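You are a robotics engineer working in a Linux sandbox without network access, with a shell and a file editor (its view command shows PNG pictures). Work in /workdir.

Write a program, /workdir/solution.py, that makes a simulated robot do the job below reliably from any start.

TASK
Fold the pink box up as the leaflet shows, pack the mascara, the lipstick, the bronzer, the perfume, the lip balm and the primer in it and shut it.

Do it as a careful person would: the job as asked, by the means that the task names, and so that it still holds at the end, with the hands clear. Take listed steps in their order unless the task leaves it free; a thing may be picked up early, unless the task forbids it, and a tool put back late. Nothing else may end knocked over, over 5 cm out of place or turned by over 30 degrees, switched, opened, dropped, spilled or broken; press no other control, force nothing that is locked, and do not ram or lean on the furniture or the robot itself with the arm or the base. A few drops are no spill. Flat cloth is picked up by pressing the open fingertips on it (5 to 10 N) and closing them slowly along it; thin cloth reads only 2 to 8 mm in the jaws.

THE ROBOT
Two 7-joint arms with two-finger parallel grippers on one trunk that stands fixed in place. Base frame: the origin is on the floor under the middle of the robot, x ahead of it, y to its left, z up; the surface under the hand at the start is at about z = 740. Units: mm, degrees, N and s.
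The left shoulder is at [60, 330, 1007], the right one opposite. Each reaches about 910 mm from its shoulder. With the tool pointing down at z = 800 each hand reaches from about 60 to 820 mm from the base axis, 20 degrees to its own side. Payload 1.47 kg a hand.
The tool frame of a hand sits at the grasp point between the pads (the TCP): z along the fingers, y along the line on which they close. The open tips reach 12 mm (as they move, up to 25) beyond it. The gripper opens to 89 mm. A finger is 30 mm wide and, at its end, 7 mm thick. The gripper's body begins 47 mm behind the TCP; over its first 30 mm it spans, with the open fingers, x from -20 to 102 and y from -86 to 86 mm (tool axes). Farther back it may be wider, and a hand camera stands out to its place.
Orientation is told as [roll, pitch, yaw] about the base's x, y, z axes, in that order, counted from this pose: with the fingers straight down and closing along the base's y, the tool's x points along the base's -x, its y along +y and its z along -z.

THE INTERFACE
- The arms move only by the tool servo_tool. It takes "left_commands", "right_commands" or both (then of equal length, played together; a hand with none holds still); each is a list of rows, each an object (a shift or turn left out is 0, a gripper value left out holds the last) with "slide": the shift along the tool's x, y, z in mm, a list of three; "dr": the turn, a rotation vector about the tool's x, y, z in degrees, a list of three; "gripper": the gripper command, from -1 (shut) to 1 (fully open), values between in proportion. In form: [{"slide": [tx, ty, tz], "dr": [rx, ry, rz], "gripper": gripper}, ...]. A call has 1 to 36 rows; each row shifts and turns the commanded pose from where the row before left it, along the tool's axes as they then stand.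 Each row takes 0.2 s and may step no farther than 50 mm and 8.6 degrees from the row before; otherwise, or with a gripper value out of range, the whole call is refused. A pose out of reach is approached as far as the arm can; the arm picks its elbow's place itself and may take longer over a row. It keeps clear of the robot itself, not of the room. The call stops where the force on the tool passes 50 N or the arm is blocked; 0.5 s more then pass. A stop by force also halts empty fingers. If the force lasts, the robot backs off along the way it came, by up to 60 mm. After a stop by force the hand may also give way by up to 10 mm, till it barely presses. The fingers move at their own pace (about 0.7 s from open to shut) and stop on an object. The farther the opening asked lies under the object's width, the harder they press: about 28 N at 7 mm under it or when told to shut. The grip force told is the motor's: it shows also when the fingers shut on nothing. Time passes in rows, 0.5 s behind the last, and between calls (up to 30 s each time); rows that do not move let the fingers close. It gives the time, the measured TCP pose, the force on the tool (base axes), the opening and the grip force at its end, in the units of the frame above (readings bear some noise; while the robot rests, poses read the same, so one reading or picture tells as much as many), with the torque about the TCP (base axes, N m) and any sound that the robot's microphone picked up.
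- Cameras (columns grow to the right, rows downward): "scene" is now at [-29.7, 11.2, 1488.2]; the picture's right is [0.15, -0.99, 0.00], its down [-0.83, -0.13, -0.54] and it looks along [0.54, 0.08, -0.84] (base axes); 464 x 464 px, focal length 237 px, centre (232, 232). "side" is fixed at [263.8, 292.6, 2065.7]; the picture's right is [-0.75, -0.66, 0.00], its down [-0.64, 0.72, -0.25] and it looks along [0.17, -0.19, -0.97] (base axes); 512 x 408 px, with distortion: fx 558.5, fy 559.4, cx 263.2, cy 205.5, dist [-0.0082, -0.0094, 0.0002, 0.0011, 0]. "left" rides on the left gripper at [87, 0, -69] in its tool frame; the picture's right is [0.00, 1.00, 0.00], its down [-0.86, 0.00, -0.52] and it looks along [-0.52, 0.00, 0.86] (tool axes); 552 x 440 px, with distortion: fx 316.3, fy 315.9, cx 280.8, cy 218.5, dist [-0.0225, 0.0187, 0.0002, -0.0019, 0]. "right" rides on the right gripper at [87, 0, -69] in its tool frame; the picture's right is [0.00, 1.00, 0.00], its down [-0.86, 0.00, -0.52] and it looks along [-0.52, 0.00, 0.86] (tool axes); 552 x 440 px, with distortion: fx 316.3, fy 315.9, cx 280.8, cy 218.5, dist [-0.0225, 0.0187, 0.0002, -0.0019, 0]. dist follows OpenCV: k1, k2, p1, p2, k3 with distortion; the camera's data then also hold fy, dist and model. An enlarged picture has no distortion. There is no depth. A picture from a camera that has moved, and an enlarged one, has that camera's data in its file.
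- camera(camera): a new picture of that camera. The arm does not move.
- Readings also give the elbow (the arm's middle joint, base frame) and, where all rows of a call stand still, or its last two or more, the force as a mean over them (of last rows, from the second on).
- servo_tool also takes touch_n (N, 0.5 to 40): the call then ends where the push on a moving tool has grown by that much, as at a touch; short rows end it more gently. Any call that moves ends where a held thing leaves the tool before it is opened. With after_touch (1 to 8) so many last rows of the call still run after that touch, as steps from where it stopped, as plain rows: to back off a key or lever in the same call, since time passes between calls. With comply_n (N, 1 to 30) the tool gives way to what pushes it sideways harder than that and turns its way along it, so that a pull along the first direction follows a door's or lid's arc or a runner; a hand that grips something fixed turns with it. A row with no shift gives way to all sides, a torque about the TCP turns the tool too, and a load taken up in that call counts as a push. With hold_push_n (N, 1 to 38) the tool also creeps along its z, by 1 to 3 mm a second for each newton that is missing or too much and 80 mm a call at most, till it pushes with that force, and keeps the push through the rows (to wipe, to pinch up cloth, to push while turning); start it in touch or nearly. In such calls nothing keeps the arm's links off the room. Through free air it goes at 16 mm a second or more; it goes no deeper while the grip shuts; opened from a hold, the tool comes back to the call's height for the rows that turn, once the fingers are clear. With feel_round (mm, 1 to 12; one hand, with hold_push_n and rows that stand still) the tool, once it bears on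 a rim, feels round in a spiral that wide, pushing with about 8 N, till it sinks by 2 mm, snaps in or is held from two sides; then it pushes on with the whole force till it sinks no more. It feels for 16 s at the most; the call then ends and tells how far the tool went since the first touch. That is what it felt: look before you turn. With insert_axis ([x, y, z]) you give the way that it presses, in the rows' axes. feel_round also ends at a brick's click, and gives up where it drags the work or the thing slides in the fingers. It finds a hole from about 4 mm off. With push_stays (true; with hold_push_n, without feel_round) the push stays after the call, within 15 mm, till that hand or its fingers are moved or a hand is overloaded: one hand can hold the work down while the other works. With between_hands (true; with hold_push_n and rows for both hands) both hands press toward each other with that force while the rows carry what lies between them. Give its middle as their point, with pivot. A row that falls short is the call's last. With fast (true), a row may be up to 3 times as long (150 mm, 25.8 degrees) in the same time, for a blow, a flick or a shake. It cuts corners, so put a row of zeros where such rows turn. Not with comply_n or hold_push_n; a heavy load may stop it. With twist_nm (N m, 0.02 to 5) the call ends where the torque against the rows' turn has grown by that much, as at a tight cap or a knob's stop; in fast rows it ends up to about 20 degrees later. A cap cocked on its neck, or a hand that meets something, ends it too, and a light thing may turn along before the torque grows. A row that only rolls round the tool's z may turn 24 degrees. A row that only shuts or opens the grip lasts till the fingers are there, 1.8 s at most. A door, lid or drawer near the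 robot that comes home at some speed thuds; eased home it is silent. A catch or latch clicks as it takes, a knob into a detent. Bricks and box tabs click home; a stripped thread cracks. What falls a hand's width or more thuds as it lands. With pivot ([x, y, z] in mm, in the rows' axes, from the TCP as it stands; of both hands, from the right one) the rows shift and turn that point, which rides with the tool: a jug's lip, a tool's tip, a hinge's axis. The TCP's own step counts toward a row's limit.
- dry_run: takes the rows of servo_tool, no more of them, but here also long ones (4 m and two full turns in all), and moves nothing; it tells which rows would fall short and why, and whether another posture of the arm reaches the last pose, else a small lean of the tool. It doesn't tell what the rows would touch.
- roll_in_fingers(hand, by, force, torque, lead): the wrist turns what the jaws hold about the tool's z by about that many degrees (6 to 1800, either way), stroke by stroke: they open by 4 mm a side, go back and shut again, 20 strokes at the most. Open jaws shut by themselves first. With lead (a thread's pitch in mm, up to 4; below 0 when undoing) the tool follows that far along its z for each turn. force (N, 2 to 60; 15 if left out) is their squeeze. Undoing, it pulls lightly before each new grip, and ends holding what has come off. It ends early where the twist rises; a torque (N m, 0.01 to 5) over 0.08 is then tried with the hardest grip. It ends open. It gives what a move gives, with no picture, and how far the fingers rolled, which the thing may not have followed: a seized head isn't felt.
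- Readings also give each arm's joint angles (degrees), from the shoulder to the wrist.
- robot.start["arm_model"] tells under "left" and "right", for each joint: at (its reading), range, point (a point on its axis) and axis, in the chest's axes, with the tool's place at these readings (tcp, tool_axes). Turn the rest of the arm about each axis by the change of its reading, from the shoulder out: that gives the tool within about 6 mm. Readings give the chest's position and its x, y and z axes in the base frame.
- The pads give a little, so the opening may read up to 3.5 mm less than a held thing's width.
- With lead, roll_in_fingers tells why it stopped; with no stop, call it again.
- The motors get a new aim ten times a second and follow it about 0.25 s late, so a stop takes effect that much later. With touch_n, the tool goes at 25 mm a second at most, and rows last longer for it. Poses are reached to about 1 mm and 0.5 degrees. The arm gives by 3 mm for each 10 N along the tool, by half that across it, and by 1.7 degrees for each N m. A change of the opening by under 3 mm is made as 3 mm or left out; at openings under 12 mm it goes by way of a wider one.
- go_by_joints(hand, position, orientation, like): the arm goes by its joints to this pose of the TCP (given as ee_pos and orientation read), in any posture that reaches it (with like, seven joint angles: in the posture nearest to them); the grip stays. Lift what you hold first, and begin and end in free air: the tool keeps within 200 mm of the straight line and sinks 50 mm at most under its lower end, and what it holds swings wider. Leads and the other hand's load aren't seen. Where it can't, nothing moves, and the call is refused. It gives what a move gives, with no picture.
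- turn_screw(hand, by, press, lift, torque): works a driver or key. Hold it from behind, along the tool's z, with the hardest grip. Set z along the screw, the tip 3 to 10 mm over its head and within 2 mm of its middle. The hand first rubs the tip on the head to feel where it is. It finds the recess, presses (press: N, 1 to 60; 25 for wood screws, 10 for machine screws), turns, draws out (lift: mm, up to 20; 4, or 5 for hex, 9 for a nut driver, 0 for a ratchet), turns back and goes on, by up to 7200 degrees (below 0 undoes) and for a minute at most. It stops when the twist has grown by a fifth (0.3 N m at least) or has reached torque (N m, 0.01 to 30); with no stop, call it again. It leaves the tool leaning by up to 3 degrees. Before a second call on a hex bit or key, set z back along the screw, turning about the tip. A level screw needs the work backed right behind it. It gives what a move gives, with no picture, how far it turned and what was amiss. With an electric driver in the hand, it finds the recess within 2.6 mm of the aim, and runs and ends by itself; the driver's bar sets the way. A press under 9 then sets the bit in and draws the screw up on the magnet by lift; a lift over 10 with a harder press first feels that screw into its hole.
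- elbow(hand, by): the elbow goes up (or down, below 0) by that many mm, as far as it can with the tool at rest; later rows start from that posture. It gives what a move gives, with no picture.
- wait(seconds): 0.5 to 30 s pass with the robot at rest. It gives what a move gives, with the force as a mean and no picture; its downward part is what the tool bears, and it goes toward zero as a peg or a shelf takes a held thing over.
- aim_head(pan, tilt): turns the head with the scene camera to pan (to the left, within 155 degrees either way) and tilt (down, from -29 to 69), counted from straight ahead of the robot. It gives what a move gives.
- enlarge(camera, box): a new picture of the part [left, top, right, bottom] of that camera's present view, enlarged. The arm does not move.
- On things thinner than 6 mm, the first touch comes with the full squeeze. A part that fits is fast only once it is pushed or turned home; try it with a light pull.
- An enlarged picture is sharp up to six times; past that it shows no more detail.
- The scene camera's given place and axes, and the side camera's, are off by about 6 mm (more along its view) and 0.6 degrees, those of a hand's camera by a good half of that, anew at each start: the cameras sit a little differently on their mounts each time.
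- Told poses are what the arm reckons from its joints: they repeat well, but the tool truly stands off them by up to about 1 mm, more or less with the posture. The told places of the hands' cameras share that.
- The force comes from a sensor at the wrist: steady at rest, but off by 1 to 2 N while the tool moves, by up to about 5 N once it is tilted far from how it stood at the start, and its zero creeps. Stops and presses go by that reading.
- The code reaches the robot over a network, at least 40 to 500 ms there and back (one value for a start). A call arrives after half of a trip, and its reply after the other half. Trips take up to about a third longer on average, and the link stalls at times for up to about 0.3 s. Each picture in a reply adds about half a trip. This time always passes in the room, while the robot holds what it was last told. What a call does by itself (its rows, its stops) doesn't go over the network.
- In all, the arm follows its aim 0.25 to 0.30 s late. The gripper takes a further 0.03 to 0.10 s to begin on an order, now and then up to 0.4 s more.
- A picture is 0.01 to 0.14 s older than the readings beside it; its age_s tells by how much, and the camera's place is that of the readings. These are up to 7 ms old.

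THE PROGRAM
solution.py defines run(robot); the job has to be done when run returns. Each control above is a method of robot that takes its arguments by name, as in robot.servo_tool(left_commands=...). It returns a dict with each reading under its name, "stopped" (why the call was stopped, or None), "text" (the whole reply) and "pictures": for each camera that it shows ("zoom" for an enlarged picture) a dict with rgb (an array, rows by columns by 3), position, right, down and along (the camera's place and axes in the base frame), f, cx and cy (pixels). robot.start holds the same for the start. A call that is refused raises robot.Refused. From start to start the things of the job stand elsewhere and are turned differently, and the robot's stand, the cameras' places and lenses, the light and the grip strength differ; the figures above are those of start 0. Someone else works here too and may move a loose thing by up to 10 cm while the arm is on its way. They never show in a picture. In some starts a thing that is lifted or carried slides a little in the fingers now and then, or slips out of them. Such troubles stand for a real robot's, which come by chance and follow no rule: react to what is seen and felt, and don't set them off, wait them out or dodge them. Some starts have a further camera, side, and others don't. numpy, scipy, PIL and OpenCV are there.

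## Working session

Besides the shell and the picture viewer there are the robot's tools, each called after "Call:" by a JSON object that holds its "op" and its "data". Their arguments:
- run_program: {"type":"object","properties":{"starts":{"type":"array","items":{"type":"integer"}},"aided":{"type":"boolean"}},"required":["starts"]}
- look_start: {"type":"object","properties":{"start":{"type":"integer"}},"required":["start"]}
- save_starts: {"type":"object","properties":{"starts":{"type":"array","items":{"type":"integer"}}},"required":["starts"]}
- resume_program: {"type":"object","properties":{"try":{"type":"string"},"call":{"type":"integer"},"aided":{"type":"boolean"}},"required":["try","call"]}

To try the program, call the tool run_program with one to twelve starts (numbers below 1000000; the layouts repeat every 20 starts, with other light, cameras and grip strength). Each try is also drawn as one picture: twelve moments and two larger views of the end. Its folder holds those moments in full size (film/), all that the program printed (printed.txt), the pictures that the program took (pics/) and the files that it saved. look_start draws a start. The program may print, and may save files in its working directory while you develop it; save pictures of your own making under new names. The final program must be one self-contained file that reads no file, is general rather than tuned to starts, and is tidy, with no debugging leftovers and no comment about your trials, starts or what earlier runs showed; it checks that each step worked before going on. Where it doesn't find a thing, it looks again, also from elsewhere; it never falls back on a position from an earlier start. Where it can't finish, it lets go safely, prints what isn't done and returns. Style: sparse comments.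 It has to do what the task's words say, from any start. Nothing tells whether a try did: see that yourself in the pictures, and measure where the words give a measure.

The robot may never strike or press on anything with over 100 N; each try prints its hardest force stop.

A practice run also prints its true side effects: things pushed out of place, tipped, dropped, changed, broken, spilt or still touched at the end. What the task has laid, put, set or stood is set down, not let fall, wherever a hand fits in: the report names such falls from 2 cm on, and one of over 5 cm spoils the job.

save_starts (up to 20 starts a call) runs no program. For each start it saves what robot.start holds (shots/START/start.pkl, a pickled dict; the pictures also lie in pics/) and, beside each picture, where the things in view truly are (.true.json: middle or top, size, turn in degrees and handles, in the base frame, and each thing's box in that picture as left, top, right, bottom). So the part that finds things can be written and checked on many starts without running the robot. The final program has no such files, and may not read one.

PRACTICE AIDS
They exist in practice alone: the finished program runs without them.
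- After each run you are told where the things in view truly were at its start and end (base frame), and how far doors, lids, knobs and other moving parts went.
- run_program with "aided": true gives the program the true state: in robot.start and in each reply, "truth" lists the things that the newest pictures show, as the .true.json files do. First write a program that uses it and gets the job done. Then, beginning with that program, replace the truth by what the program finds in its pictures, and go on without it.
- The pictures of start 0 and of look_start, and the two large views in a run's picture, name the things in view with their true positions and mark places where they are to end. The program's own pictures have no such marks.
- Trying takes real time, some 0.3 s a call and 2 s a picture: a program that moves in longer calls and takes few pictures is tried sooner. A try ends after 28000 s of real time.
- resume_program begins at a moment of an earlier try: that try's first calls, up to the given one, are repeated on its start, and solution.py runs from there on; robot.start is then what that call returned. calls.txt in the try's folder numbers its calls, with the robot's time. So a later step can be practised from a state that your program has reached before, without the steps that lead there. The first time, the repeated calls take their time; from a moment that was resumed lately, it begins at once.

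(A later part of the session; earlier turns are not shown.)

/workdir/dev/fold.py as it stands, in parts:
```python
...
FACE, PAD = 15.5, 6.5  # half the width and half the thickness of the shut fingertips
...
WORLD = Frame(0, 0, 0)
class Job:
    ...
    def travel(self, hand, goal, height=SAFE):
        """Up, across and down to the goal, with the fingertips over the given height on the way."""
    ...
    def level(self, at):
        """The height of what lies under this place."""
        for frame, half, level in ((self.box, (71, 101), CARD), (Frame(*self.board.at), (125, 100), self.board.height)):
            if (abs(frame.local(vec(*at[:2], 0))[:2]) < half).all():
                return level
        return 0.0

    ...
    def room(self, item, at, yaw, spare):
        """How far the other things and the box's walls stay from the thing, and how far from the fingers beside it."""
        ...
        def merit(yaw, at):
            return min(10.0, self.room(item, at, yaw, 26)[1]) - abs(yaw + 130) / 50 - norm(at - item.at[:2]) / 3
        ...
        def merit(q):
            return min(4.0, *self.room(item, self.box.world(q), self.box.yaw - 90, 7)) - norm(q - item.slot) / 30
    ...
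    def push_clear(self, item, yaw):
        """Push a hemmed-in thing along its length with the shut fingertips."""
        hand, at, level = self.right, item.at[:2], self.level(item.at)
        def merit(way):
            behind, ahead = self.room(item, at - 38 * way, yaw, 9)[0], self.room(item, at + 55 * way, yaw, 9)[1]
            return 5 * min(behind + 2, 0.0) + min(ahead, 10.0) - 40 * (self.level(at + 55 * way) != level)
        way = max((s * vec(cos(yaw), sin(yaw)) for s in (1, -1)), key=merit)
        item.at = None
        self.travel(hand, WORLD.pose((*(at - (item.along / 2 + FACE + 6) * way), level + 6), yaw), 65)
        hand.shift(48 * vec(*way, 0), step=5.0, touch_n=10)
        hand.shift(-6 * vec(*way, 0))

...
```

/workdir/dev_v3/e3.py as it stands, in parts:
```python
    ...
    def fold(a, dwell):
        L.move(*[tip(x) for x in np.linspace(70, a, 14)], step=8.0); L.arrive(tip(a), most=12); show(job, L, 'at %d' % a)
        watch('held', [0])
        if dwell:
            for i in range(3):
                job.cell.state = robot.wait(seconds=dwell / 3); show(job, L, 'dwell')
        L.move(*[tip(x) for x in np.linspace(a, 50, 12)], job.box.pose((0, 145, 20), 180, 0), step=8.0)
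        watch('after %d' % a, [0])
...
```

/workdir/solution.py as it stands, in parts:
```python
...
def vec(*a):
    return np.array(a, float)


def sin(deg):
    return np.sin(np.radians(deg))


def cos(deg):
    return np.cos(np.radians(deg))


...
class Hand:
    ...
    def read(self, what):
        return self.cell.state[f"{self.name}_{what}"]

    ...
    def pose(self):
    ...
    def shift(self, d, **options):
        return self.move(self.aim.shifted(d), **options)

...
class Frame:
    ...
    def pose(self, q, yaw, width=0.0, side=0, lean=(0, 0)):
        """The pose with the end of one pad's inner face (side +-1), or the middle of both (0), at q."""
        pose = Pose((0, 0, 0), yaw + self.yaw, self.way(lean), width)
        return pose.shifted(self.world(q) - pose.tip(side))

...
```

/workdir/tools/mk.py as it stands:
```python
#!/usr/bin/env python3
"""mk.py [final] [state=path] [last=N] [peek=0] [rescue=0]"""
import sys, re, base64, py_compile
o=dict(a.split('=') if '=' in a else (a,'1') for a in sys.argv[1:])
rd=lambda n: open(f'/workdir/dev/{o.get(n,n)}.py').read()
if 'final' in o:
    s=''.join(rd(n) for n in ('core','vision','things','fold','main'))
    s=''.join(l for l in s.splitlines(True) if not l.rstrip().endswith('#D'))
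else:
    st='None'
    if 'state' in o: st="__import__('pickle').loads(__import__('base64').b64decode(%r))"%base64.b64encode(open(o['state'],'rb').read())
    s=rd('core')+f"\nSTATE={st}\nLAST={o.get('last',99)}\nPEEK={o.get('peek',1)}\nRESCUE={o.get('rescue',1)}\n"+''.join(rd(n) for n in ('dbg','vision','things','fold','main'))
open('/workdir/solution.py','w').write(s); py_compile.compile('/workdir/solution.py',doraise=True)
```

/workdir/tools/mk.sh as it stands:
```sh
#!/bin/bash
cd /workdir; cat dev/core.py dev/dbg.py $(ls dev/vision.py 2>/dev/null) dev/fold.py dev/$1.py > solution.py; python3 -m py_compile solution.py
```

```bash
cd /workdir && cat dev/vision.py; cat dev/dbg.py
```

```text
def both_sides(half):
    return half + [(u, -v) for u, v in reversed(half)]


def blank():
    """The panels of the flat blank: parent, a point of the crease, the way out from it, the outline."""
    panels = {
        "bottom": (None, None, None, both_sides([(-71.6, 101.5), (71.6, 101.5)])),
        "front": ("bottom", (-71.6, 0), (-1, 0), both_sides([(-114.7, 102), (-71.6, 102)])),
        "top": ("front", (-114.7, 0), (-1, 0), both_sides([(-121.5, 98.5), (-114.7, 98.5)])),
        "inner": ("top", (-121.5, 0), (-1, 0),
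                  both_sides([(-160.7, 38), (-163.7, 41), (-163.7, 69), (-160.7, 72), (-160.7, 95), (-121.5, 97.5)])),
        "back": ("bottom", (71.6, 0), (1, 0), both_sides([(71.6, 100.5), (114.6, 100.5)])),
        "lid": ("back", (114.6, 0), (1, 0), both_sides([(114.6, 97.5), (248, 97.5)])),
        "flap": ("lid", (248, 0), (1, 0), both_sides([(248, 92), (281.5, 79.5)]))}
    for s, name in ((1, "left"), (-1, "right")):
        def mirrored(*points):
            return [(u, s * v) for u, v in points]
        side = f"{name} side"
        panels[side] = "bottom", (0, s * 101.5), (0, s), mirrored((-68.4, 101.5), (-68.4, 144.6), (68.4, 144.6), (68.4, 101.5))
        panels[f"{name} front ear"] = side, (-68.4, 0), (-1, 0), mirrored(
            (-68.4, 103.5), (-122.4, 103.5), (-122.4, 132), (-105, 142.3), (-68.4, 142.3))
        panels[f"{name} back ear"] = side, (68.4, 0), (1, 0), mirrored(
            (68.4, 103.5), (68.4, 142.3), (99, 142.3), (117, 132), (117, 103.5))
        panels[f"{name} wing"] = "lid", (0, s * 97.5), (0, s), mirrored(
            (122, 97.5), (128, 110), (141, 122), (163, 131), (227, 131), (240, 97.5))
    return panels


PANELS = blank()
CREASES = list(PANELS)[1:]
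CAMERAS = ("scene", "left", "right")
MOUNT, MOUNT_AXES = vec(87, 0, -69), np.column_stack([(0, 1, 0), (-0.857, 0, -0.515), (-0.515, 0, 0.857)])
PINK = 0.11
HUES = {"purple": (-104, 0.10), "red": (-6, 0.27), "gold": (43, 0.13), "yellow": (50, 0.24), "teal": (180, 0.135),
        "slate": (-143, 0.036)}
DARKS = {"black": (0.56, 0.4, 0.07, 0.045), "grey": (0.95, 0.75, 0.052, 0.036)}


def unfold(shape):
    """Each panel's turn and shift into the base frame. A shape is x, y, yaw and the creases' angles."""
    placed = {"bottom": (spin(shape[2]), vec(shape[0], shape[1], TABLE + CARD / 2))}
    for name, angle in zip(CREASES, shape[3:]):
        parent, point, out, _ = PANELS[name]
        (R, t), fold, point = placed[parent], turn(angle * vec(out[1], -out[0], 0)), vec(*point, 0)
        placed[name] = R @ fold, t + R @ (point - fold @ point)
    return placed


def faces(shape, eye):
    """The outline of each panel's face toward the eye."""
    for name, (R, t) in unfold(shape).items():
        lift = CARD / 2 * np.sign((eye - t) @ R[:, 2])
        yield name, np.array([(*p, lift) for p in PANELS[name][3]]), R, t


def ramp(x, none, full):
    return np.clip((x - none) / (full - none), 0, 1)


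def paint(size, outlines):
    mask = np.zeros(size, np.uint8)
    for outline in outlines:
        cv2.fillPoly(mask, [np.round(np.clip(outline, -4000, 4000) * 16).astype(np.int32)], 1, shift=4)
    return mask


def sample(image, q):
    q = np.asarray(q, np.float32)
    flat = q.reshape(-1, q.shape[-2], 2)
    out = cv2.remap(image, flat[..., 0], flat[..., 1], cv2.INTER_LINEAR)
    return out.reshape(q.shape[:-1] + image.shape[2:])


def grid(low, high, pitch, z):
    x, y = np.meshgrid(np.arange(low[0], high[0], pitch), np.arange(low[1], high[1], pitch))
    return np.dstack([x, y, np.full(x.shape, z)])


class View:
    """A picture, with colours told as shares of the table's. The error is the mount's shift and turn."""

    def __init__(self, name, data, white=None, error=np.zeros(6)):
        self.name, self.data, self.error = name, data, error
        self.axes = np.column_stack([data["right"], data["down"], data["along"]])
        rgb = cv2.GaussianBlur(np.asarray(data["rgb"], np.float32), (0, 0), 0.7)
        self.size = rgb.shape[:2]
        self.white = self.table_colour(rgb) if white is None else white
        self.rgb = rgb / self.white.astype(np.float32)
        self.light = self.rgb.mean(2)
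        self.shares = (self.rgb + 0.01) / (3 * self.light[..., None] + 0.03)
        self.pink = np.clip((1 - 3 * self.shares[..., 1]) / PINK, -0.3, 1.2) * np.clip(self.light / 0.12 - 1, 0, 1)
        self.pink[(self.shares[..., 0] < self.shares[..., 2] - 0.02)] = 0

    @property
    def eye(self):
        return self.data["position"] + self.axes @ self.error[:3]

    def table_colour(self, rgb):
        q = self.project(grid((380, -350), (720, 480), 6, TABLE)).reshape(-1, 2)
        q = q[self.shows(q)]
        colours = sample(rgb, q) if len(q) > 50 else rgb.reshape(-1, 3) + 1
        colours = colours[colours[:, 1] > 0.6 * np.percentile(colours[:, 1], 90)]
        green = colours[:, 1] / colours.sum(1)
        return np.median(colours[green >= np.median(green)], 0)

    def likeness(self, colour, pixels):
        """How well each pixel fits the colour. White is brighter than all within so many pixels; a dark one covers its lettering."""
        r, g, b = np.moveaxis(self.shares, 2, 0)
        strength, shade = np.linalg.norm(self.shares - 1 / 3, axis=2), self.light / np.percentile(self.light, 75)
        if colour == "white":
            around = cv2.morphologyEx(cv2.medianBlur(self.light, 5), cv2.MORPH_OPEN, np.ones((pixels, pixels), np.uint8))
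            return ramp(self.light / (around + 0.01), 1.04, 1.16) * ramp(shade, 0.55, 0.8) * ramp(strength, 0.045, 0.028)
        if colour in DARKS:
            dark = np.float32(ramp(shade, *DARKS[colour][:2]) * ramp(strength, *DARKS[colour][2:]))
            return cv2.morphologyEx(dark, cv2.MORPH_CLOSE, np.ones((pixels // 12 * 2 + 1,) * 2, np.uint8))
        hue, usual = HUES[colour]
        off = wrap(np.degrees(np.arctan2(np.sqrt(3) * (g - b), 2 * r - g - b)) - hue)
        return ramp(abs(off), 18 + 1 / usual, 8 + 0.6 / usual) * ramp(strength / usual, 0.4, 0.7)

    def fingers(self):
        """Where a hand's camera sees its own fingers."""
        if "opening" not in self.data:
            return np.zeros(self.size, bool)
        half, end, hulls = self.data["opening"] / 2, reach(self.data["opening"]), []
        for part in (((half, 0), (half + 7, 0), (half, 38), (half + 12, 36)), ((half + 2, 32), (half + 14, 32), (4, 72), (half + 26, 58))):
            for s in (1, -1):
                points = np.array([(x, s * y, end - back) for x in (-15.5, 15.5) for y, back in part])
                q = self.project(self.data["position"] + (points - MOUNT) @ MOUNT_AXES @ self.axes.T)
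                hulls.append(cv2.convexHull(np.float32(q))[:, 0])
        return cv2.dilate(paint(self.size, hulls), np.ones((3, 3), np.uint8)) > 0

    def depth(self, points):
        return (points - self.eye) @ self.axes[:, 2]

    def project(self, points, error=None):
        error, data = self.error if error is None else error, self.data
        d = ((points - data["position"]) @ self.axes - error[:3]) @ turn(error[3:])
        z = np.maximum(d[..., 2], 5.0)
        x, y = d[..., 0] / z, d[..., 1] / z
        if "dist" in data:
            k1, k2, p1, p2, k3 = data["dist"]
            r2 = np.minimum(x * x + y * y, 1.5)
            swell = 1 + r2 * (k1 + r2 * (k2 + r2 * k3))
            a, b = np.clip(x, -1.2, 1.2), np.clip(y, -1.2, 1.2)
            x, y = x * swell + 2 * p1 * a * b + p2 * (r2 + 2 * a * a), y * swell + p1 * (r2 + 2 * b * b) + 2 * p2 * a * b
        return np.stack([data["cx"] + data["f"] * x, data["cy"] + data.get("fy", data["f"]) * y], -1) - 0.5 * ("dist" not in data)

    def shows(self, q, margin=2):
        return (q > margin).all(-1) & (q[..., 0] < self.size[1] - 1 - margin) & (q[..., 1] < self.size[0] - 1 - margin)

    def silhouette(self, shape):
        outlines = []
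        for _, outline, R, t in faces(shape, self.eye):
            ring = outline @ R.T + t
            ring = (ring[:, None] + np.linspace(0, 1, 6, endpoint=False)[:, None] * (np.roll(ring, -1, 0) - ring)[:, None])
            outlines.append(self.project(ring.reshape(-1, 3)))
        return paint(self.size, outlines)

    def stray(self, shape):
        """The area of pink, in square mm, that shows where the flat blank would lie but the shape does not."""
        scale = self.depth(vec(*shape[:2], TABLE)) / self.data["f"]
        if scale < 0.1:
            return 0.0
        rim = cv2.distanceTransform(1 - self.silhouette(shape), cv2.DIST_L2, 3) * scale
        beside = (rim > 7) & (self.silhouette(np.pad(shape[:3], (0, len(CREASES)))) > 0)
        return float((beside & (self.pink > 0.7)).sum() * scale ** 2)

    def edges(self, shape, within):
        """Points on the box's silhouette, and the pink edges found across it within so many mm."""
        mask, names, local, world, along = self.silhouette(shape).astype(np.float32), [], [], [], []
        for name, outline, R, t in faces(shape, self.eye):
            for a, b in zip(outline, np.roll(outline, -1, 0)):
                n = int(norm(b - a) // 6)
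                for point in a + (np.arange(n)[:, None] + 0.5) / max(n, 1) * (b - a):
                    names.append(name), local.append(point), world.append(R @ point + t), along.append(R @ (b - a) / norm(b - a))
        names, local, world = np.array(names), np.array(local), np.array(world)
        q, depth = self.project(world), self.depth(world)
        tangent = self.project(world + along) - q
        tangent /= np.linalg.norm(tangent, axis=1, keepdims=True) + 1e-9
        normal, scale = tangent[:, ::-1] * (1, -1), np.maximum(depth, 1) / self.data["f"]
        width = np.clip(2.5 / scale, 2.5, 8)[:, None]
        filled = sample(mask, q + width * normal) - sample(mask, q - width * normal)
        normal *= -np.sign(filled)[:, None]
        keep = (abs(filled) > 0.9) & self.shows(q, 6) & (depth > 40)
        if not keep.any():
            return None
        names, local, q, tangent, normal, scale, width = (x[keep] for x in (names, local, q, tangent, normal, scale, width))
        stride = width / 4
        n = int(min(80, np.ceil((within / scale[:, None] / stride).max()))) + 5
        offset = np.arange(-n, n + 1) * stride
        line = q[:, None] + offset[..., None] * normal[:, None]
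        pink = np.mean([sample(self.pink, line + k * (0.7 * width * tangent)[:, None]) for k in (-1, 0, 1)], 0)
        total = np.cumsum(np.minimum(pink, 1), 1)
        at = np.arange(5, 2 * n - 4)
        inside, outside = (total[:, at - 1] - total[:, at - 5]) / 4, (total[:, at + 4] - total[:, at]) / 4
        way = offset[:, at] * scale[:, None]
        score = (inside - outside) * (1 - 0.3 * abs(way) / within) * (abs(way) <= within) * self.shows(line[:, at], 4)
        rows, best = np.arange(len(q)), score.argmax(1)
        span = at[best][:, None] + np.arange(-4, 5)
        around = pink[rows[:, None], span]
        high, low = around[:, :2].mean(1), around[:, -2:].mean(1)
        around = around * sample(self.light, line[rows[:, None], span])
        around -= around[:, -2:].mean(1, keepdims=True)
        part = np.clip(around / np.maximum(around[:, :2].mean(1, keepdims=True), 0.02), 0, 1).sum(1) - 4.5
        found = q + (offset[rows, at[best]] + part * stride[:, 0])[:, None] * normal
        lit = sample(self.light, found + 1.3 * width * normal) > 0.5 * sample(self.light, found - 1.3 * width * normal)
        good = (score[rows, best] > 0.35) & (high - low > 0.55) & (low < 0.4) & lit
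        return [x[good] for x in (names, local, found, normal, scale)] if good.any() else None

    def misses(self, edges, placed, error):
        names, local, found, normal, scale = edges
        world = np.empty_like(local)
        for name in set(names):
            R, t = placed[name]
            world[names == name] = local[names == name] @ R.T + t
        return ((self.project(world, error) - found) * normal).sum(1) * scale


class Eyes:
    """Fits the box to the pictures, and learns on the way how the cameras sit on their mounts."""

    def __init__(self, cell):
        self.cell, self.robot, self.white = cell, cell.robot, {}
        self.errors = np.zeros(18)
        self.certainty = np.diag(1 / vec(5, 5, 8, *[0.5] * 3, *[2.5, 2.5, 4.5, 0.3, 0.3, 0.3] * 2) ** 2)
        self.first = [self.view(name, self.robot.start["pictures"].get(name)) for name in CAMERAS]

    def view(self, name, data=None):
        data = dict(data or self.robot.camera(camera=name)["pictures"][name])
        if name != "scene":
            data["opening"] = self.cell.state[f"{name}_grip_width"]
        view = View(name, data, self.white.get(name), self.errors.reshape(3, 6)[CAMERAS.index(name)])
        self.white[name] = view.white
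        return view

    def zoom(self, points):
        q = self.first[0].project(np.array(points))
        middle, half = (q.min(0) + q.max(0)) / 2, np.clip(np.ptp(q, axis=0).max() / 2, 39, 200)
        middle = np.clip(middle, half, np.array(self.first[0].size[::-1]) - half)
        box = [int(x) for x in (*(middle - half), *(middle + half))]
        return self.view("scene", self.robot.enlarge(camera="scene", box=box)["pictures"]["zoom"])

    def search(self, views, shape, far, yaws):
        """The place within so many mm at which the box covers the most pink."""
        pitch, size = 4.0, 330.0
        plane = grid(shape[:2] - size - far, shape[:2] + size + far, pitch, TABLE + CARD)
        maps = []
        for view in views:
            q = view.project(plane)
            maps.append((np.minimum(sample(view.pink, q), 1) - 0.3) * view.shows(q) * (view.depth(plane) > 40))
        best, n = (-np.inf, shape), int(2 * size / pitch)
        for yaw in yaws:
            turned, score = vec(*shape[:2], yaw, *shape[3:]), 0
            for view, seen in zip(views, maps):
                rings = [outline @ R.T + t - view.eye for _, outline, R, t in faces(turned, view.eye)]
                rings = [view.eye + ring * (TABLE + CARD - view.eye[2]) / np.minimum(ring[:, 2:], -20) for ring in rings]
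                mask = paint((n, n), [(ring[:, :2] - shape[:2] + size) / pitch for ring in rings])
                score = score + cv2.matchTemplate(seen.astype(np.float32), mask.astype(np.float32), cv2.TM_CCORR)
            _, top, _, place = cv2.minMaxLoc(score)
            if top > best[0]:
                best = top, vec(*(shape[:2] - far + pitch * np.array(place)), *turned[2:])
        return best[1]

    def fit(self, views, shape, play, learn=False):
        """Gives the merit of the fit, mainly the length of edge that agrees, and the shape that fits the pink edges."""
        k = len(shape)
        prior = np.zeros((k + 18, k + 18))
        prior[:k, :k], prior[k:, k:] = np.diag(1 / vec(30, 30, 10, *play) ** 2), self.certainty
        start = np.concatenate([shape, self.errors])
        x = start.copy()
        for limit in (16, 10, 6, 4, 3):
            seen = []
            for view in views:
                first = k + 6 * CAMERAS.index(view.name)
                view.error = x[first:first + 6].copy()
                edges = view.edges(x[:k], limit)
                if edges:
                    seen.append((view, edges, first))
            if not seen:
                return -np.inf, shape

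            def misses(x):
                placed = unfold(x[:k])
                return np.concatenate([view.misses(edges, placed, x[first:first + 6]) for view, edges, first in seen])
            miss = misses(x)
            slope = np.column_stack([(misses(x + 0.05 * e) - miss) / 0.05 for e in np.eye(len(x))])
            noise = np.concatenate([np.hypot(1.5, edges[4]) for _, edges, _ in seen])
            step = np.zeros(len(x))
            for tight in (0.5, 0.35, 0.25, 0.25):
                weight = 1 / noise ** 2 / (1 + ((miss + slope @ step) / (tight * limit + 0.4)) ** 2) ** 2
                curve = prior + slope.T @ (weight[:, None] * slope)
                step = np.linalg.solve(curve, prior @ (start - x) - slope.T @ (weight * miss))
            x += step
        if learn:
            spread = np.linalg.inv(curve)[k:, k:] + np.diag(vec(*[0.3, 0.3, 0.3, 0.02, 0.02, 0.02] * 3) ** 2)
            self.errors, self.certainty = x[k:], np.linalg.inv(spread)
        merit, placed = -sum(view.stray(x[:k]) for view in views) / 4, unfold(x[:k])
        for view, edges, first in seen:
            agree = abs(view.misses(edges, placed, x[first:first + 6])) < 1.5
            found, scale = edges[2][agree], edges[4][agree]
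            crowd = ramp(np.linalg.norm(found[:, None] - found, axis=2) * scale[:, None], 6, 0).sum(1)
            merit += (6 / crowd).sum()
        return merit, x[:k]

np.set_printoptions(suppress=True, precision=1, linewidth=250)
def log(*a):
    with open('log.txt', 'a') as f: print(*a, file=f)
class Proxy:
    def __init__(s, robot, n=0): s.r, s.n, s.start, s.Refused, s.truth, s.pic = robot, n, robot.start, robot.Refused, {}, 0
    def __getattr__(s, name):
        def call(**k):
            s.n += 1
            r = getattr(s.r, name)(**k)
            if name in ('camera', 'enlarge'):
                for t in r.get('truth', []): s.truth[t['name']] = t
            else: s.truth = {}
            return r
        return call
def note(cell):
    t = cell.state['text']
    with open('arms.txt', 'a') as f: print(cell.robot.n, *[x for h in ('left', 'right') for k in ('ee_pos', 'orientation', 'elbow', 'joint angles') for x in cell.state[h + '_' + k]], file=f)
    extra = [l for l in t.split('\n') if not l.startswith(('clock', 'left_', 'right_', 'chest', 'head', 'stops so', 'left joints', 'right joints', 'hardest')) and 'changed by as much as was asked' not in l]
    if extra: log('   #', ' | '.join(e[:130] for e in extra))
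NAMES = {'front wall': 'front', 'wall top': 'top', 'inner wall': 'inner', 'back wall': 'back', 'lid flap': 'flap', 'left lid wing': 'left wing', 'right lid wing': 'right wing'}
def short(n): return ''.join({'left': 'L', 'right': 'R', 'front': 'f', 'back': 'b'}.get(w, w) if ' ' in n else w for w in n.split())
def true_angles(T): return {NAMES.get(n[9:], n[9:]): t['now'] for n, t in T.items() if 'now' in t}
def true_box(T):
    t = T.get('pink box')
    if not t: return None
    yaw = t['yaw'] + 90
    for n in ('pink box front wall', 'pink box back wall'):
        if n in T:
            a = np.array(T[n]['axis']); a = a * np.sign(a[1]); yaw = (yaw + 2 * np.degrees(np.arctan2(-a[0], a[1]))) / 3; break
    return vec(*t['centre'][:2], yaw)
def peek(job, tag, cam):
    if not PEEK: return
    robot = job.cell.robot; robot.camera(camera=cam)
    log('    SEE', tag, 'n=%d' % robot.n, ' '.join('%s=%.0f' % (short(n), a) for n, a in true_angles(robot.truth).items() if abs(a - job.expected[n][0]) > 2.5), true_box(robot.truth))
def show(job, hand, tag='', side=0):
    log('   ', tag, hand.name[0], job.box.local(hand.pose.tip(side)), 'F', spin(-job.box.yaw) @ hand.force, 'w', hand.read('grip_width'))
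def judge(job, views, fitted, agreed):
    robot = job.cell.robot; T = robot.truth; b = true_box(T); A = true_angles(T)
    ang = ' '.join('%s=%.0f/%s' % (short(n), a, '%.0f' % A[n] if n in A else '?') for n, a in zip(CREASES, fitted[3:]) if abs(a - job.expected[n][0]) > 3 or abs(A.get(n, a) - a) > 3)
    bad = b is not None and (norm(b[:2] - fitted[:2]) > 4 or abs(b[2] - fitted[2]) > 2)
    log('  LOOK' + (' BAD' if bad else ''), 'n=%d' % robot.n, fitted[:3], 'moved', fitted[:3] - job.shape[:3], 'err', None if b is None else fitted[:3] - b, 'L%.0f' % agreed, 'stray', [int(v.stray(fitted)) for v in views], ang)
    import pickle
    with open('looks.pkl', 'ab') as f: pickle.dump(dict(n=robot.n, shape=job.shape, play=[p for _, p in job.expected.values()], fitted=fitted, box=b, angles=A, errors=job.eyes.errors, certainty=job.eyes.certainty, white=dict(job.eyes.white), eyes=[v.data['position'] for v in views]), f)
    if bad and RESCUE: fitted = vec(*b, *fitted[3:])
    return fitted
def told(job, item, score, at, tag):
    t = job.cell.robot.truth.get(item.name)
    log('   ', item.name, tag, '%.2f' % score, at, 'err', t and vec(*(at[:2] - t['centre'][:2]), 0 if item.disc else wrap(2 * (at[2] - t['yaw'])) / 2))
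def save(job, i):
    import pickle
    P = lambda p: (p.p, p.yaw, p.lean, p.width)
    s = dict(step=i, n=job.cell.robot.n, box=job.box and (*job.box.origin[:2], job.box.yaw), nearest=job.nearest, home=job.home and (*job.home.origin[:2], job.home.yaw), clicks=job.cell.clicks, packed=[t.name for t in job.packed], expected=job.expected, seen=job.seen,
             held=job.held and (job.held[0].sign, *job.held[1:]), aims=[P(h.aim) for h in job.hands.values()], zeros=[h.zero for h in job.hands.values()],
             at=[t.at for t in [job.board] + job.items], errors=job.eyes.errors, certainty=job.eyes.certainty, white=job.eyes.white)
    with open('state%02d.pkl' % i, 'wb') as f: pickle.dump(s, f)
def restore(job, s):
    job.cell.robot.n += s['n']; job.home = Frame(*s['home']) if s.get('home') else Frame(*s['box']); job.cell.clicks = s.get('clicks', 0); job.packed = [t for t in job.items if t.name in s.get('packed', [])]; job.box = Frame(*s['box']); job.nearest = s['nearest']; job.expected = s['expected']; job.seen = s['seen']
    for h, a, z in zip(job.hands.values(), s['aims'], s['zeros']): h.aim, h.zero = Pose(*a), z
    if s['held']: job.holder = job.hands[s['held'][0]]; job.held = (job.holder, *s['held'][1:]); job.anchor = job.holder.pose
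    for t, a in zip([job.board] + job.items, s['at']): t.at = a
    job.eyes.errors, job.eyes.certainty, job.eyes.white = s['errors'], s['certainty'], s['white']
```

```bash
cd /workdir && ls runs/090_start5905 runs/090_start5905/pics | head -60; cat runs/090_start5905/log.txt | cut -c1-220
```

```text
runs/090_start5905:
arms.txt
calls.txt
film
film.png
log.txt
looks.pkl
pics
printed.txt
solution.py

runs/090_start5905/pics:
351_right.json
351_right.png
352_scene.json
352_scene.png
353_left.json
353_left.png
357_right.json
357_right.png
361_right.json
361_right.png
367_right.json
367_right.png
372_right.json
372_right.png
377_right.json
377_right.png
386_zoom.json
386_zoom.png
387_left.json
387_left.png
388_right.json
388_right.png
393_right.json
393_right.png
397_right.json
397_right.png
406_zoom.json
406_zoom.png
407_left.json
407_left.png
408_right.json
408_right.png
413_right.json
413_right.png
417_right.json
417_right.png
422_zoom.json
422_zoom.png
423_left.json
423_left.png
424_right.json
424_right.png
429_right.json
429_right.png
435_right.json
435_right.png
440_zoom.json
440_zoom.png
    mascara spot 220 0.84 [ 501.5 -166.   124. ] err [-1.5  1.   0. ]
    lipstick spot 220 0.80 [ 445.5 -218.5  126. ] err [-1.5  1.5  2. ]
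    bronzer spot 220 0.81 [ 592.  -138.5    0. ] err [ 0.  -0.5  0. ]
    perfume spot 220 0.89 [ 393. -140.  124.] err [-1.  2.  0.]
    lip balm spot 220 0.76 [469.  -76.5   0. ] err [1.  0.5 0. ]
    primer spot 220 0.80 [539.  -55.5   0. ] err [0.  1.5 0. ]
SET [[452.0, -201.0, 757.0], 124.0, [443.0, -222.0, 758.0], 124.0]
    mascara spot 220 0.85 [ 450.5 -198.5  126. ] err [-1.5  2.5  2. ]
    lipstick spot 220 0.48 [ 436.5 -223.   134. ] err [-6.5 -1.  10. ]
    bronzer spot 220 0.80 [ 592.5 -138.5    0. ] err [ 0.5 -0.5  0. ]
    perfume spot 220 0.89 [ 393. -140.  124.] err [-1.  2.  0.]
    lip balm spot 220 0.78 [469.  -76.5   0. ] err [1.  0.5 0. ]
    primer spot 220 0.81 [539. -56.   0.] err [0. 1. 0.]
    mascara spot 30 0.82 [ 451.5 -199.5  124. ] err [-0.5  1.5  0. ]
FAILED the mascara is hemmed in n=333
  LOOK n=340 [396.8 217.5   0.8] moved [ 0.5 -0.3 -0.1] err [ 0.8  0.5 -0.2] L1700 stray [0, 0, 0] top=89/92 flap=47/? Rwing=85/91
    mascara spot 220 0.85 [ 429. -162.  124.] err [-1.  2.  1.]
    lipstick spot 220 0.59 [ 417.  -193.5  136. ] err [-4.   0.5  5. ]
    bronzer spot 220 0.81 [ 592.5 -138.5    0. ] err [ 0.5 -0.5  0. ]
    perfume spot 220 0.79 [ 373.5 -120.5  144. ] err [-1.5  1.5  0. ]
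    lip balm spot 220 0.78 [469.  -76.5   0. ] err [1.  0.5 0. ]
    primer spot 220 0.82 [539.  -55.5   0. ] err [0.  1.5 0. ]
    mascara spot 30 0.80 [ 429.5 -163.   122. ] err [-0.5  1.  -1. ]
FAILED the mascara is hemmed in n=352
  LOOK n=359 [396.8 217.5   0.8] moved [-0.  0.  0.] err [ 0.8  0.5 -0.2] L1692 stray [0, 0, 0] top=89/92 flap=47/? Rwing=85/91
    mascara spot 220 0.84 [ 411. -124.  118.] err [-1.  1. -2.]
    lipstick spot 220 0.74 [ 399.  -174.5  136. ] err [-1.   1.5 -1. ]
    bronzer spot 220 0.81 [ 592.  -138.5    0. ] err [ 0.  -0.5  0. ]
    perfume spot 220 0.76 [ 361.5 -111.5  170. ] err [-1.5  1.5 -4. ]
    lip balm spot 220 0.78 [469.  -76.5   0. ] err [1.  0.5 0. ]
    primer spot 220 0.81 [539. -56.   0.] err [0. 1. 0.]
    mascara spot 30 0.78 [ 411.5 -124.5  120. ] err [-0.5  0.5  0. ]
    mascara yaw -240 shift 0 spare 11 room 0.3
mascara grip 18.8 24.6
  LOOK n=374 [396.4 216.8   1. ] moved [-0.4 -0.7  0.3] err [ 0.4 -0.2 -0.1] L1261 stray [0, 0, 0] top=89/92 inner=90/87 Lfear=85/?
    mascara held [0.  0.5] 0.60 [432.8 257.9  90. ] err [-1.2  0.9 -1. ]
    down r [36.3 39.1 10.8] F [0.  0.3 0.7] w 18.8
    mascara spot 30 0.83 [431.7 254.9  90. ] err [-1.3 -1.1 -1. ]
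    placed [36.  37.5] [36 40]
STEP packing the mascara None
    lipstick spot 30 0.83 [ 399.5 -175.5  136. ] err [-0.5  0.5 -1. ]
    lipstick yaw -224 shift 0 spare 26 room 29.4
lipstick grip 19.9 23.4
  LOOK n=391 [396.5 217.4   0.7] moved [ 0.   0.6 -0.3] err [ 0.5  0.4 -0.4] L1363 stray [0, 0, 0] top=89/92 inner=90/87 flap=48/?
    lipstick held [-0.5  1. ] 0.46 [431.9 167.1  90. ] err [-1.1  1.1 -1. ]
    down r [ 35.7 -52.9  10.3] F [0.  0.  0.4] w 19.9
    lipstick spot 30 0.84 [432.1 163.9  90. ] err [-1.9 -1.1 -1. ]
    placed [ 35. -54.] [ 36 -52]
STEP packing the lipstick None
```

```bash
cd /workdir && python3 - <<'E'
import re
p='dev/fold.py'; s=open(p).read()
old=s[s.index("        def merit(way):\n            behind, ahead"):s.index("        hand.shift(48 * vec(*way, 0), step=5.0, touch_n=10)")]
new='''        def merit(way):
            behind, (body, fingers) = self.room(item, at - 38 * way, yaw, 9)[0], self.room(item, at + 48 * way, yaw, 9)
            return 5 * min(behind + 2, body + 2, 0.0) + min(fingers, 10.0) - 25 * (self.level(at + 48 * way) != level)
        way = max((s * vec(cos(yaw), sin(yaw)) for s in (1, -1)), key=merit)
        aside = max((s * vec(-sin(yaw), cos(yaw)) for s in (0, 3, -3)), key=lambda d: min(6.0, self.room(item, at + d, yaw, 9)[0]))
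        item.at = None
        self.travel(hand, WORLD.pose((*(at + aside - (item.along / 2 + FACE + 6) * way), level + 6), yaw), 65)
'''
s=s.replace(old,new); open(p,'w').write(s)
E
grep -n "LAST" runs/090_start5905/solution.py | head -2 | cut -c1-100; python3 tools/mk.py main=main_crowd state=runs/083_start5905/state15.pkl last=$(grep -m1 '^LAST=' runs/090_start5905/solution.py | cut -d= -f2) peek=0 rescue=0; grep '^LAST' solution.py
```

```text
246:LAST=2
1423:    job.right.shift((24 - 9.5 - 7 + gap - LAST) * vec(*d, 0), step=5.0)
LAST=2
```

Call:
{"op": "resume_program", "data": {"try": "083_start5905", "call": 304, "aided": true}}

```text
start 5905: the program ran to its end; ended at 741 s after 73 calls; force stops 0; side effects: none; picture: runs/091_start5905/film.png
truly, at the start (base frame, mm): pink box middle [494.0, 175.0, 741.0], turned -73.0 degrees; mascara middle [503.0, -167.0, 757.0], turned 124.0 degrees; pink box inside top [496.0, 175.0, 743.0], turned -73.0 degrees; lipstick middle [447.0, -220.0, 758.0], turned 124.0 degrees; bronzer middle [592.0, -138.0, 757.0], turned 124.0 degrees; perfume middle [394.0, -142.0, 761.0], turned 124.0 degrees; lip balm middle [468.0, -77.0, 758.0], turned 124.0 degrees; primer middle [539.0, -57.0, 760.0], turned 124.0 degrees; small work board middle [496.0, -135.0, 744.0], turned 124.0 degrees; pink box inner wall middle [358.0, 132.0, 741.0], turned to 0.0 degrees (shut 90.0, open 0.0); pink box wall top middle [381.0, 139.0, 741.0], turned to -0.0 degrees (shut 90.0, open 0.0); pink box front wall middle [405.0, 147.0, 741.0], turned to -0.0 degrees (shut 90.0, open 0.0); pink box right front ear middle [440.0, 29.0, 741.0], turned to -0.0 degrees (shut 90.0, open 0.0); pink box left front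 ear middle [366.0, 264.0, 741.0], turned to -0.0 degrees (shut 90.0, open 0.0); pink box right side middle [531.0, 57.0, 741.0], turned to 0.0 degrees (shut 90.0, open 0.0); pink box left side middle [457.0, 292.0, 741.0], turned to 0.0 degrees (shut 90.0, open 0.0)
truly, at the end (base frame, mm): pink box middle [396.0, 217.0, 741.0], turned -89.0 degrees; mascara middle [437.0, 256.0, 752.0], turned -89.0 degrees; pink box inside top [398.0, 217.0, 743.0], turned -89.0 degrees; lipstick middle [437.0, 166.0, 753.0], turned -89.0 degrees; bronzer middle [592.0, -138.0, 757.0], turned 124.0 degrees; perfume middle [375.0, -122.0, 761.0], turned 139.0 degrees; lip balm middle [468.0, -77.0, 758.0], turned 124.0 degrees; primer middle [539.0, -57.0, 760.0], turned 124.0 degrees; pink box right side middle [398.0, 116.0, 763.0], turned to 90.3 degrees (shut 90.0, open 0.0); pink box right front ear middle [329.0, 142.0, 763.0], turned to 89.5 degrees (shut 90.0, open 0.0); pink box right back ear middle [467.0, 142.0, 763.0], turned to 87.2 degrees (shut 90.0, open 0.0); pink box left side middle [394.0, 319.0, 763.0], turned to 89.4 degrees (shut 90.0, open 0.0); pink box right lid wing middle [553.0, 124.0, 818.0], turned to 91.3 degrees (shut 90.0, open 0.0); pink box left back ear middle [463.0, 296.0, 763.0], turned to 90.0 degrees (shut 90.0, open 0.0); pink box wall top middle [327.0, 216.0, 784.0], turned to 92.4 degrees (shut 90.0, open 0.0); pink box left lid wing middle [549.0, 317.0, 818.0], turned to 91.0 degrees (shut 90.0, open 0.0)
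truly, parts that move: pink box inner wall turns from 90 (shut) to 0 (open) degrees: 0 at the start, 0 to 86.6 on the way, 86.6 at the end; pink box wall top turns from 90 (shut) to 0 (open) degrees: -0 at the start, -0 to 92.4 on the way, 92.4 at the end; pink box front wall turns from 90 (shut) to 0 (open) degrees: -0 at the start, -0 to 89.3 on the way, 89.3 at the end; pink box right front ear turns from 90 (shut) to 0 (open) degrees: -0 at the start, -0 to 89.5 on the way, 89.5 at the end; pink box left front ear turns from 90 (shut) to 0 (open) degrees: -0 at the start, -0 to 89.5 on the way, 89.5 at the end; pink box right side turns from 90 (shut) to 0 (open) degrees: 0 at the start, 0 to 90.3 on the way, 90.3 at the end; pink box left side turns from 90 (shut) to 0 (open) degrees: 0 at the start, 0 to 89.4 on the way, 89.4 at the end; pink box right back ear turns from 90 (shut) to 0 (open) degrees: 90.2 at the start, 87.2 to 90.2 on the way, 87.2 at the end
```

```bash
cd /workdir && cut -c1-200 runs/091_start5905/log.txt | grep -v "spot 220"; ls runs/091_start5905/pics | tr '\n' ' '
```

```text
SET [[452.0, -201.0, 757.0], 125.0, [443.0, -222.0, 758.0], 125.0]
    mascara spot 30 0.82 [ 452.  -199.5  124. ] err [ 0.   1.5 -1. ]
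FAILED the mascara is hemmed in n=332
  LOOK n=339 [396.8 217.5   0.8] moved [ 0.5 -0.3 -0. ] err [ 0.8  0.5 -0.2] L1671 stray [0, 0, 0] top=89/92 flap=47/? Rwing=85/91
    mascara spot 30 0.78 [ 429.  -164.5  124. ] err [-1.   0.5  0. ]
    mascara yaw -236 shift 8 spare 26 room 9.4
mascara grip 18.8 22.8
  LOOK n=354 [396.7 216.8   1. ] moved [-0.1 -0.7  0.3] err [ 0.7 -0.2 -0.1] L1240 stray [0, 0, 0] top=89/92 inner=90/87 Lfear=85/? Rbear=94/90
    mascara held [0.5 7.5] 0.63 [436.3 264.3  90. ] err [-0.7  0.3  0. ]
    down r [40.  31.2  9.8] F [0.2 0.6 0.8] w 18.8
    mascara spot 30 0.83 [434.9 254.5  90. ] err [-2.1 -1.5 -1. ]
    placed [38.9 36.9] [36 40]
STEP packing the mascara None
    lipstick spot 30 0.84 [ 441.5 -221.   124. ] err [-0.5  1.   0. ]
    lipstick yaw -236 shift 0 spare 26 room 71.6
lipstick grip 19.9 23.0
  LOOK n=371 [396.7 217.7   0.7] moved [-0.   0.9 -0.3] err [ 0.7  0.7 -0.4] L1348 stray [0, 0, 0] top=89/92 inner=90/87 flap=48/?
    lipstick held [-2.   0.5] 0.47 [434.5 165.5  88. ] err [-2.5  0.5 -2. ]
    down r [ 38.3 -52.5   9.9] F [0.  0.3 0.8] w 19.9
    lipstick spot 30 0.84 [435.3 164.7  90. ] err [-1.7 -1.3 -1. ]
    placed [ 38.  -53.5] [ 36 -52]
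STEP packing the lipstick None
351_right.json 351_right.png 352_scene.json 352_scene.png 353_left.json 353_left.png 357_right.json 357_right.png 361_right.json 361_right.png 367_right.json 367_right.png 372_right.json 372_right.png 376_right.json 376_right.png 385_zoom.json 385_zoom.png 386_left.json 386_left.png 387_right.json 387_right.png 392_right.json 392_right.png 396_right.json 396_right.png 401_zoom.json 401_zoom.png 402_left.json 402_left.png 403_right.json 403_right.png 409_right.json 409_right.png 414_right.json 414_right.png 419_zoom.json 419_zoom.png 420_left.json 420_left.png 421_right.json 421_right.png 427_right.json 427_right.png 
```

```bash
cd /workdir && python3 tools/mk.py peek=0 rescue=0 && grep -n "^STATE\|^LAST\|^PEEK\|^RESCUE" solution.py | cut -c1-60
```

```text
245:STATE=None
246:LAST=99
247:PEEK=0
248:RESCUE=0
```

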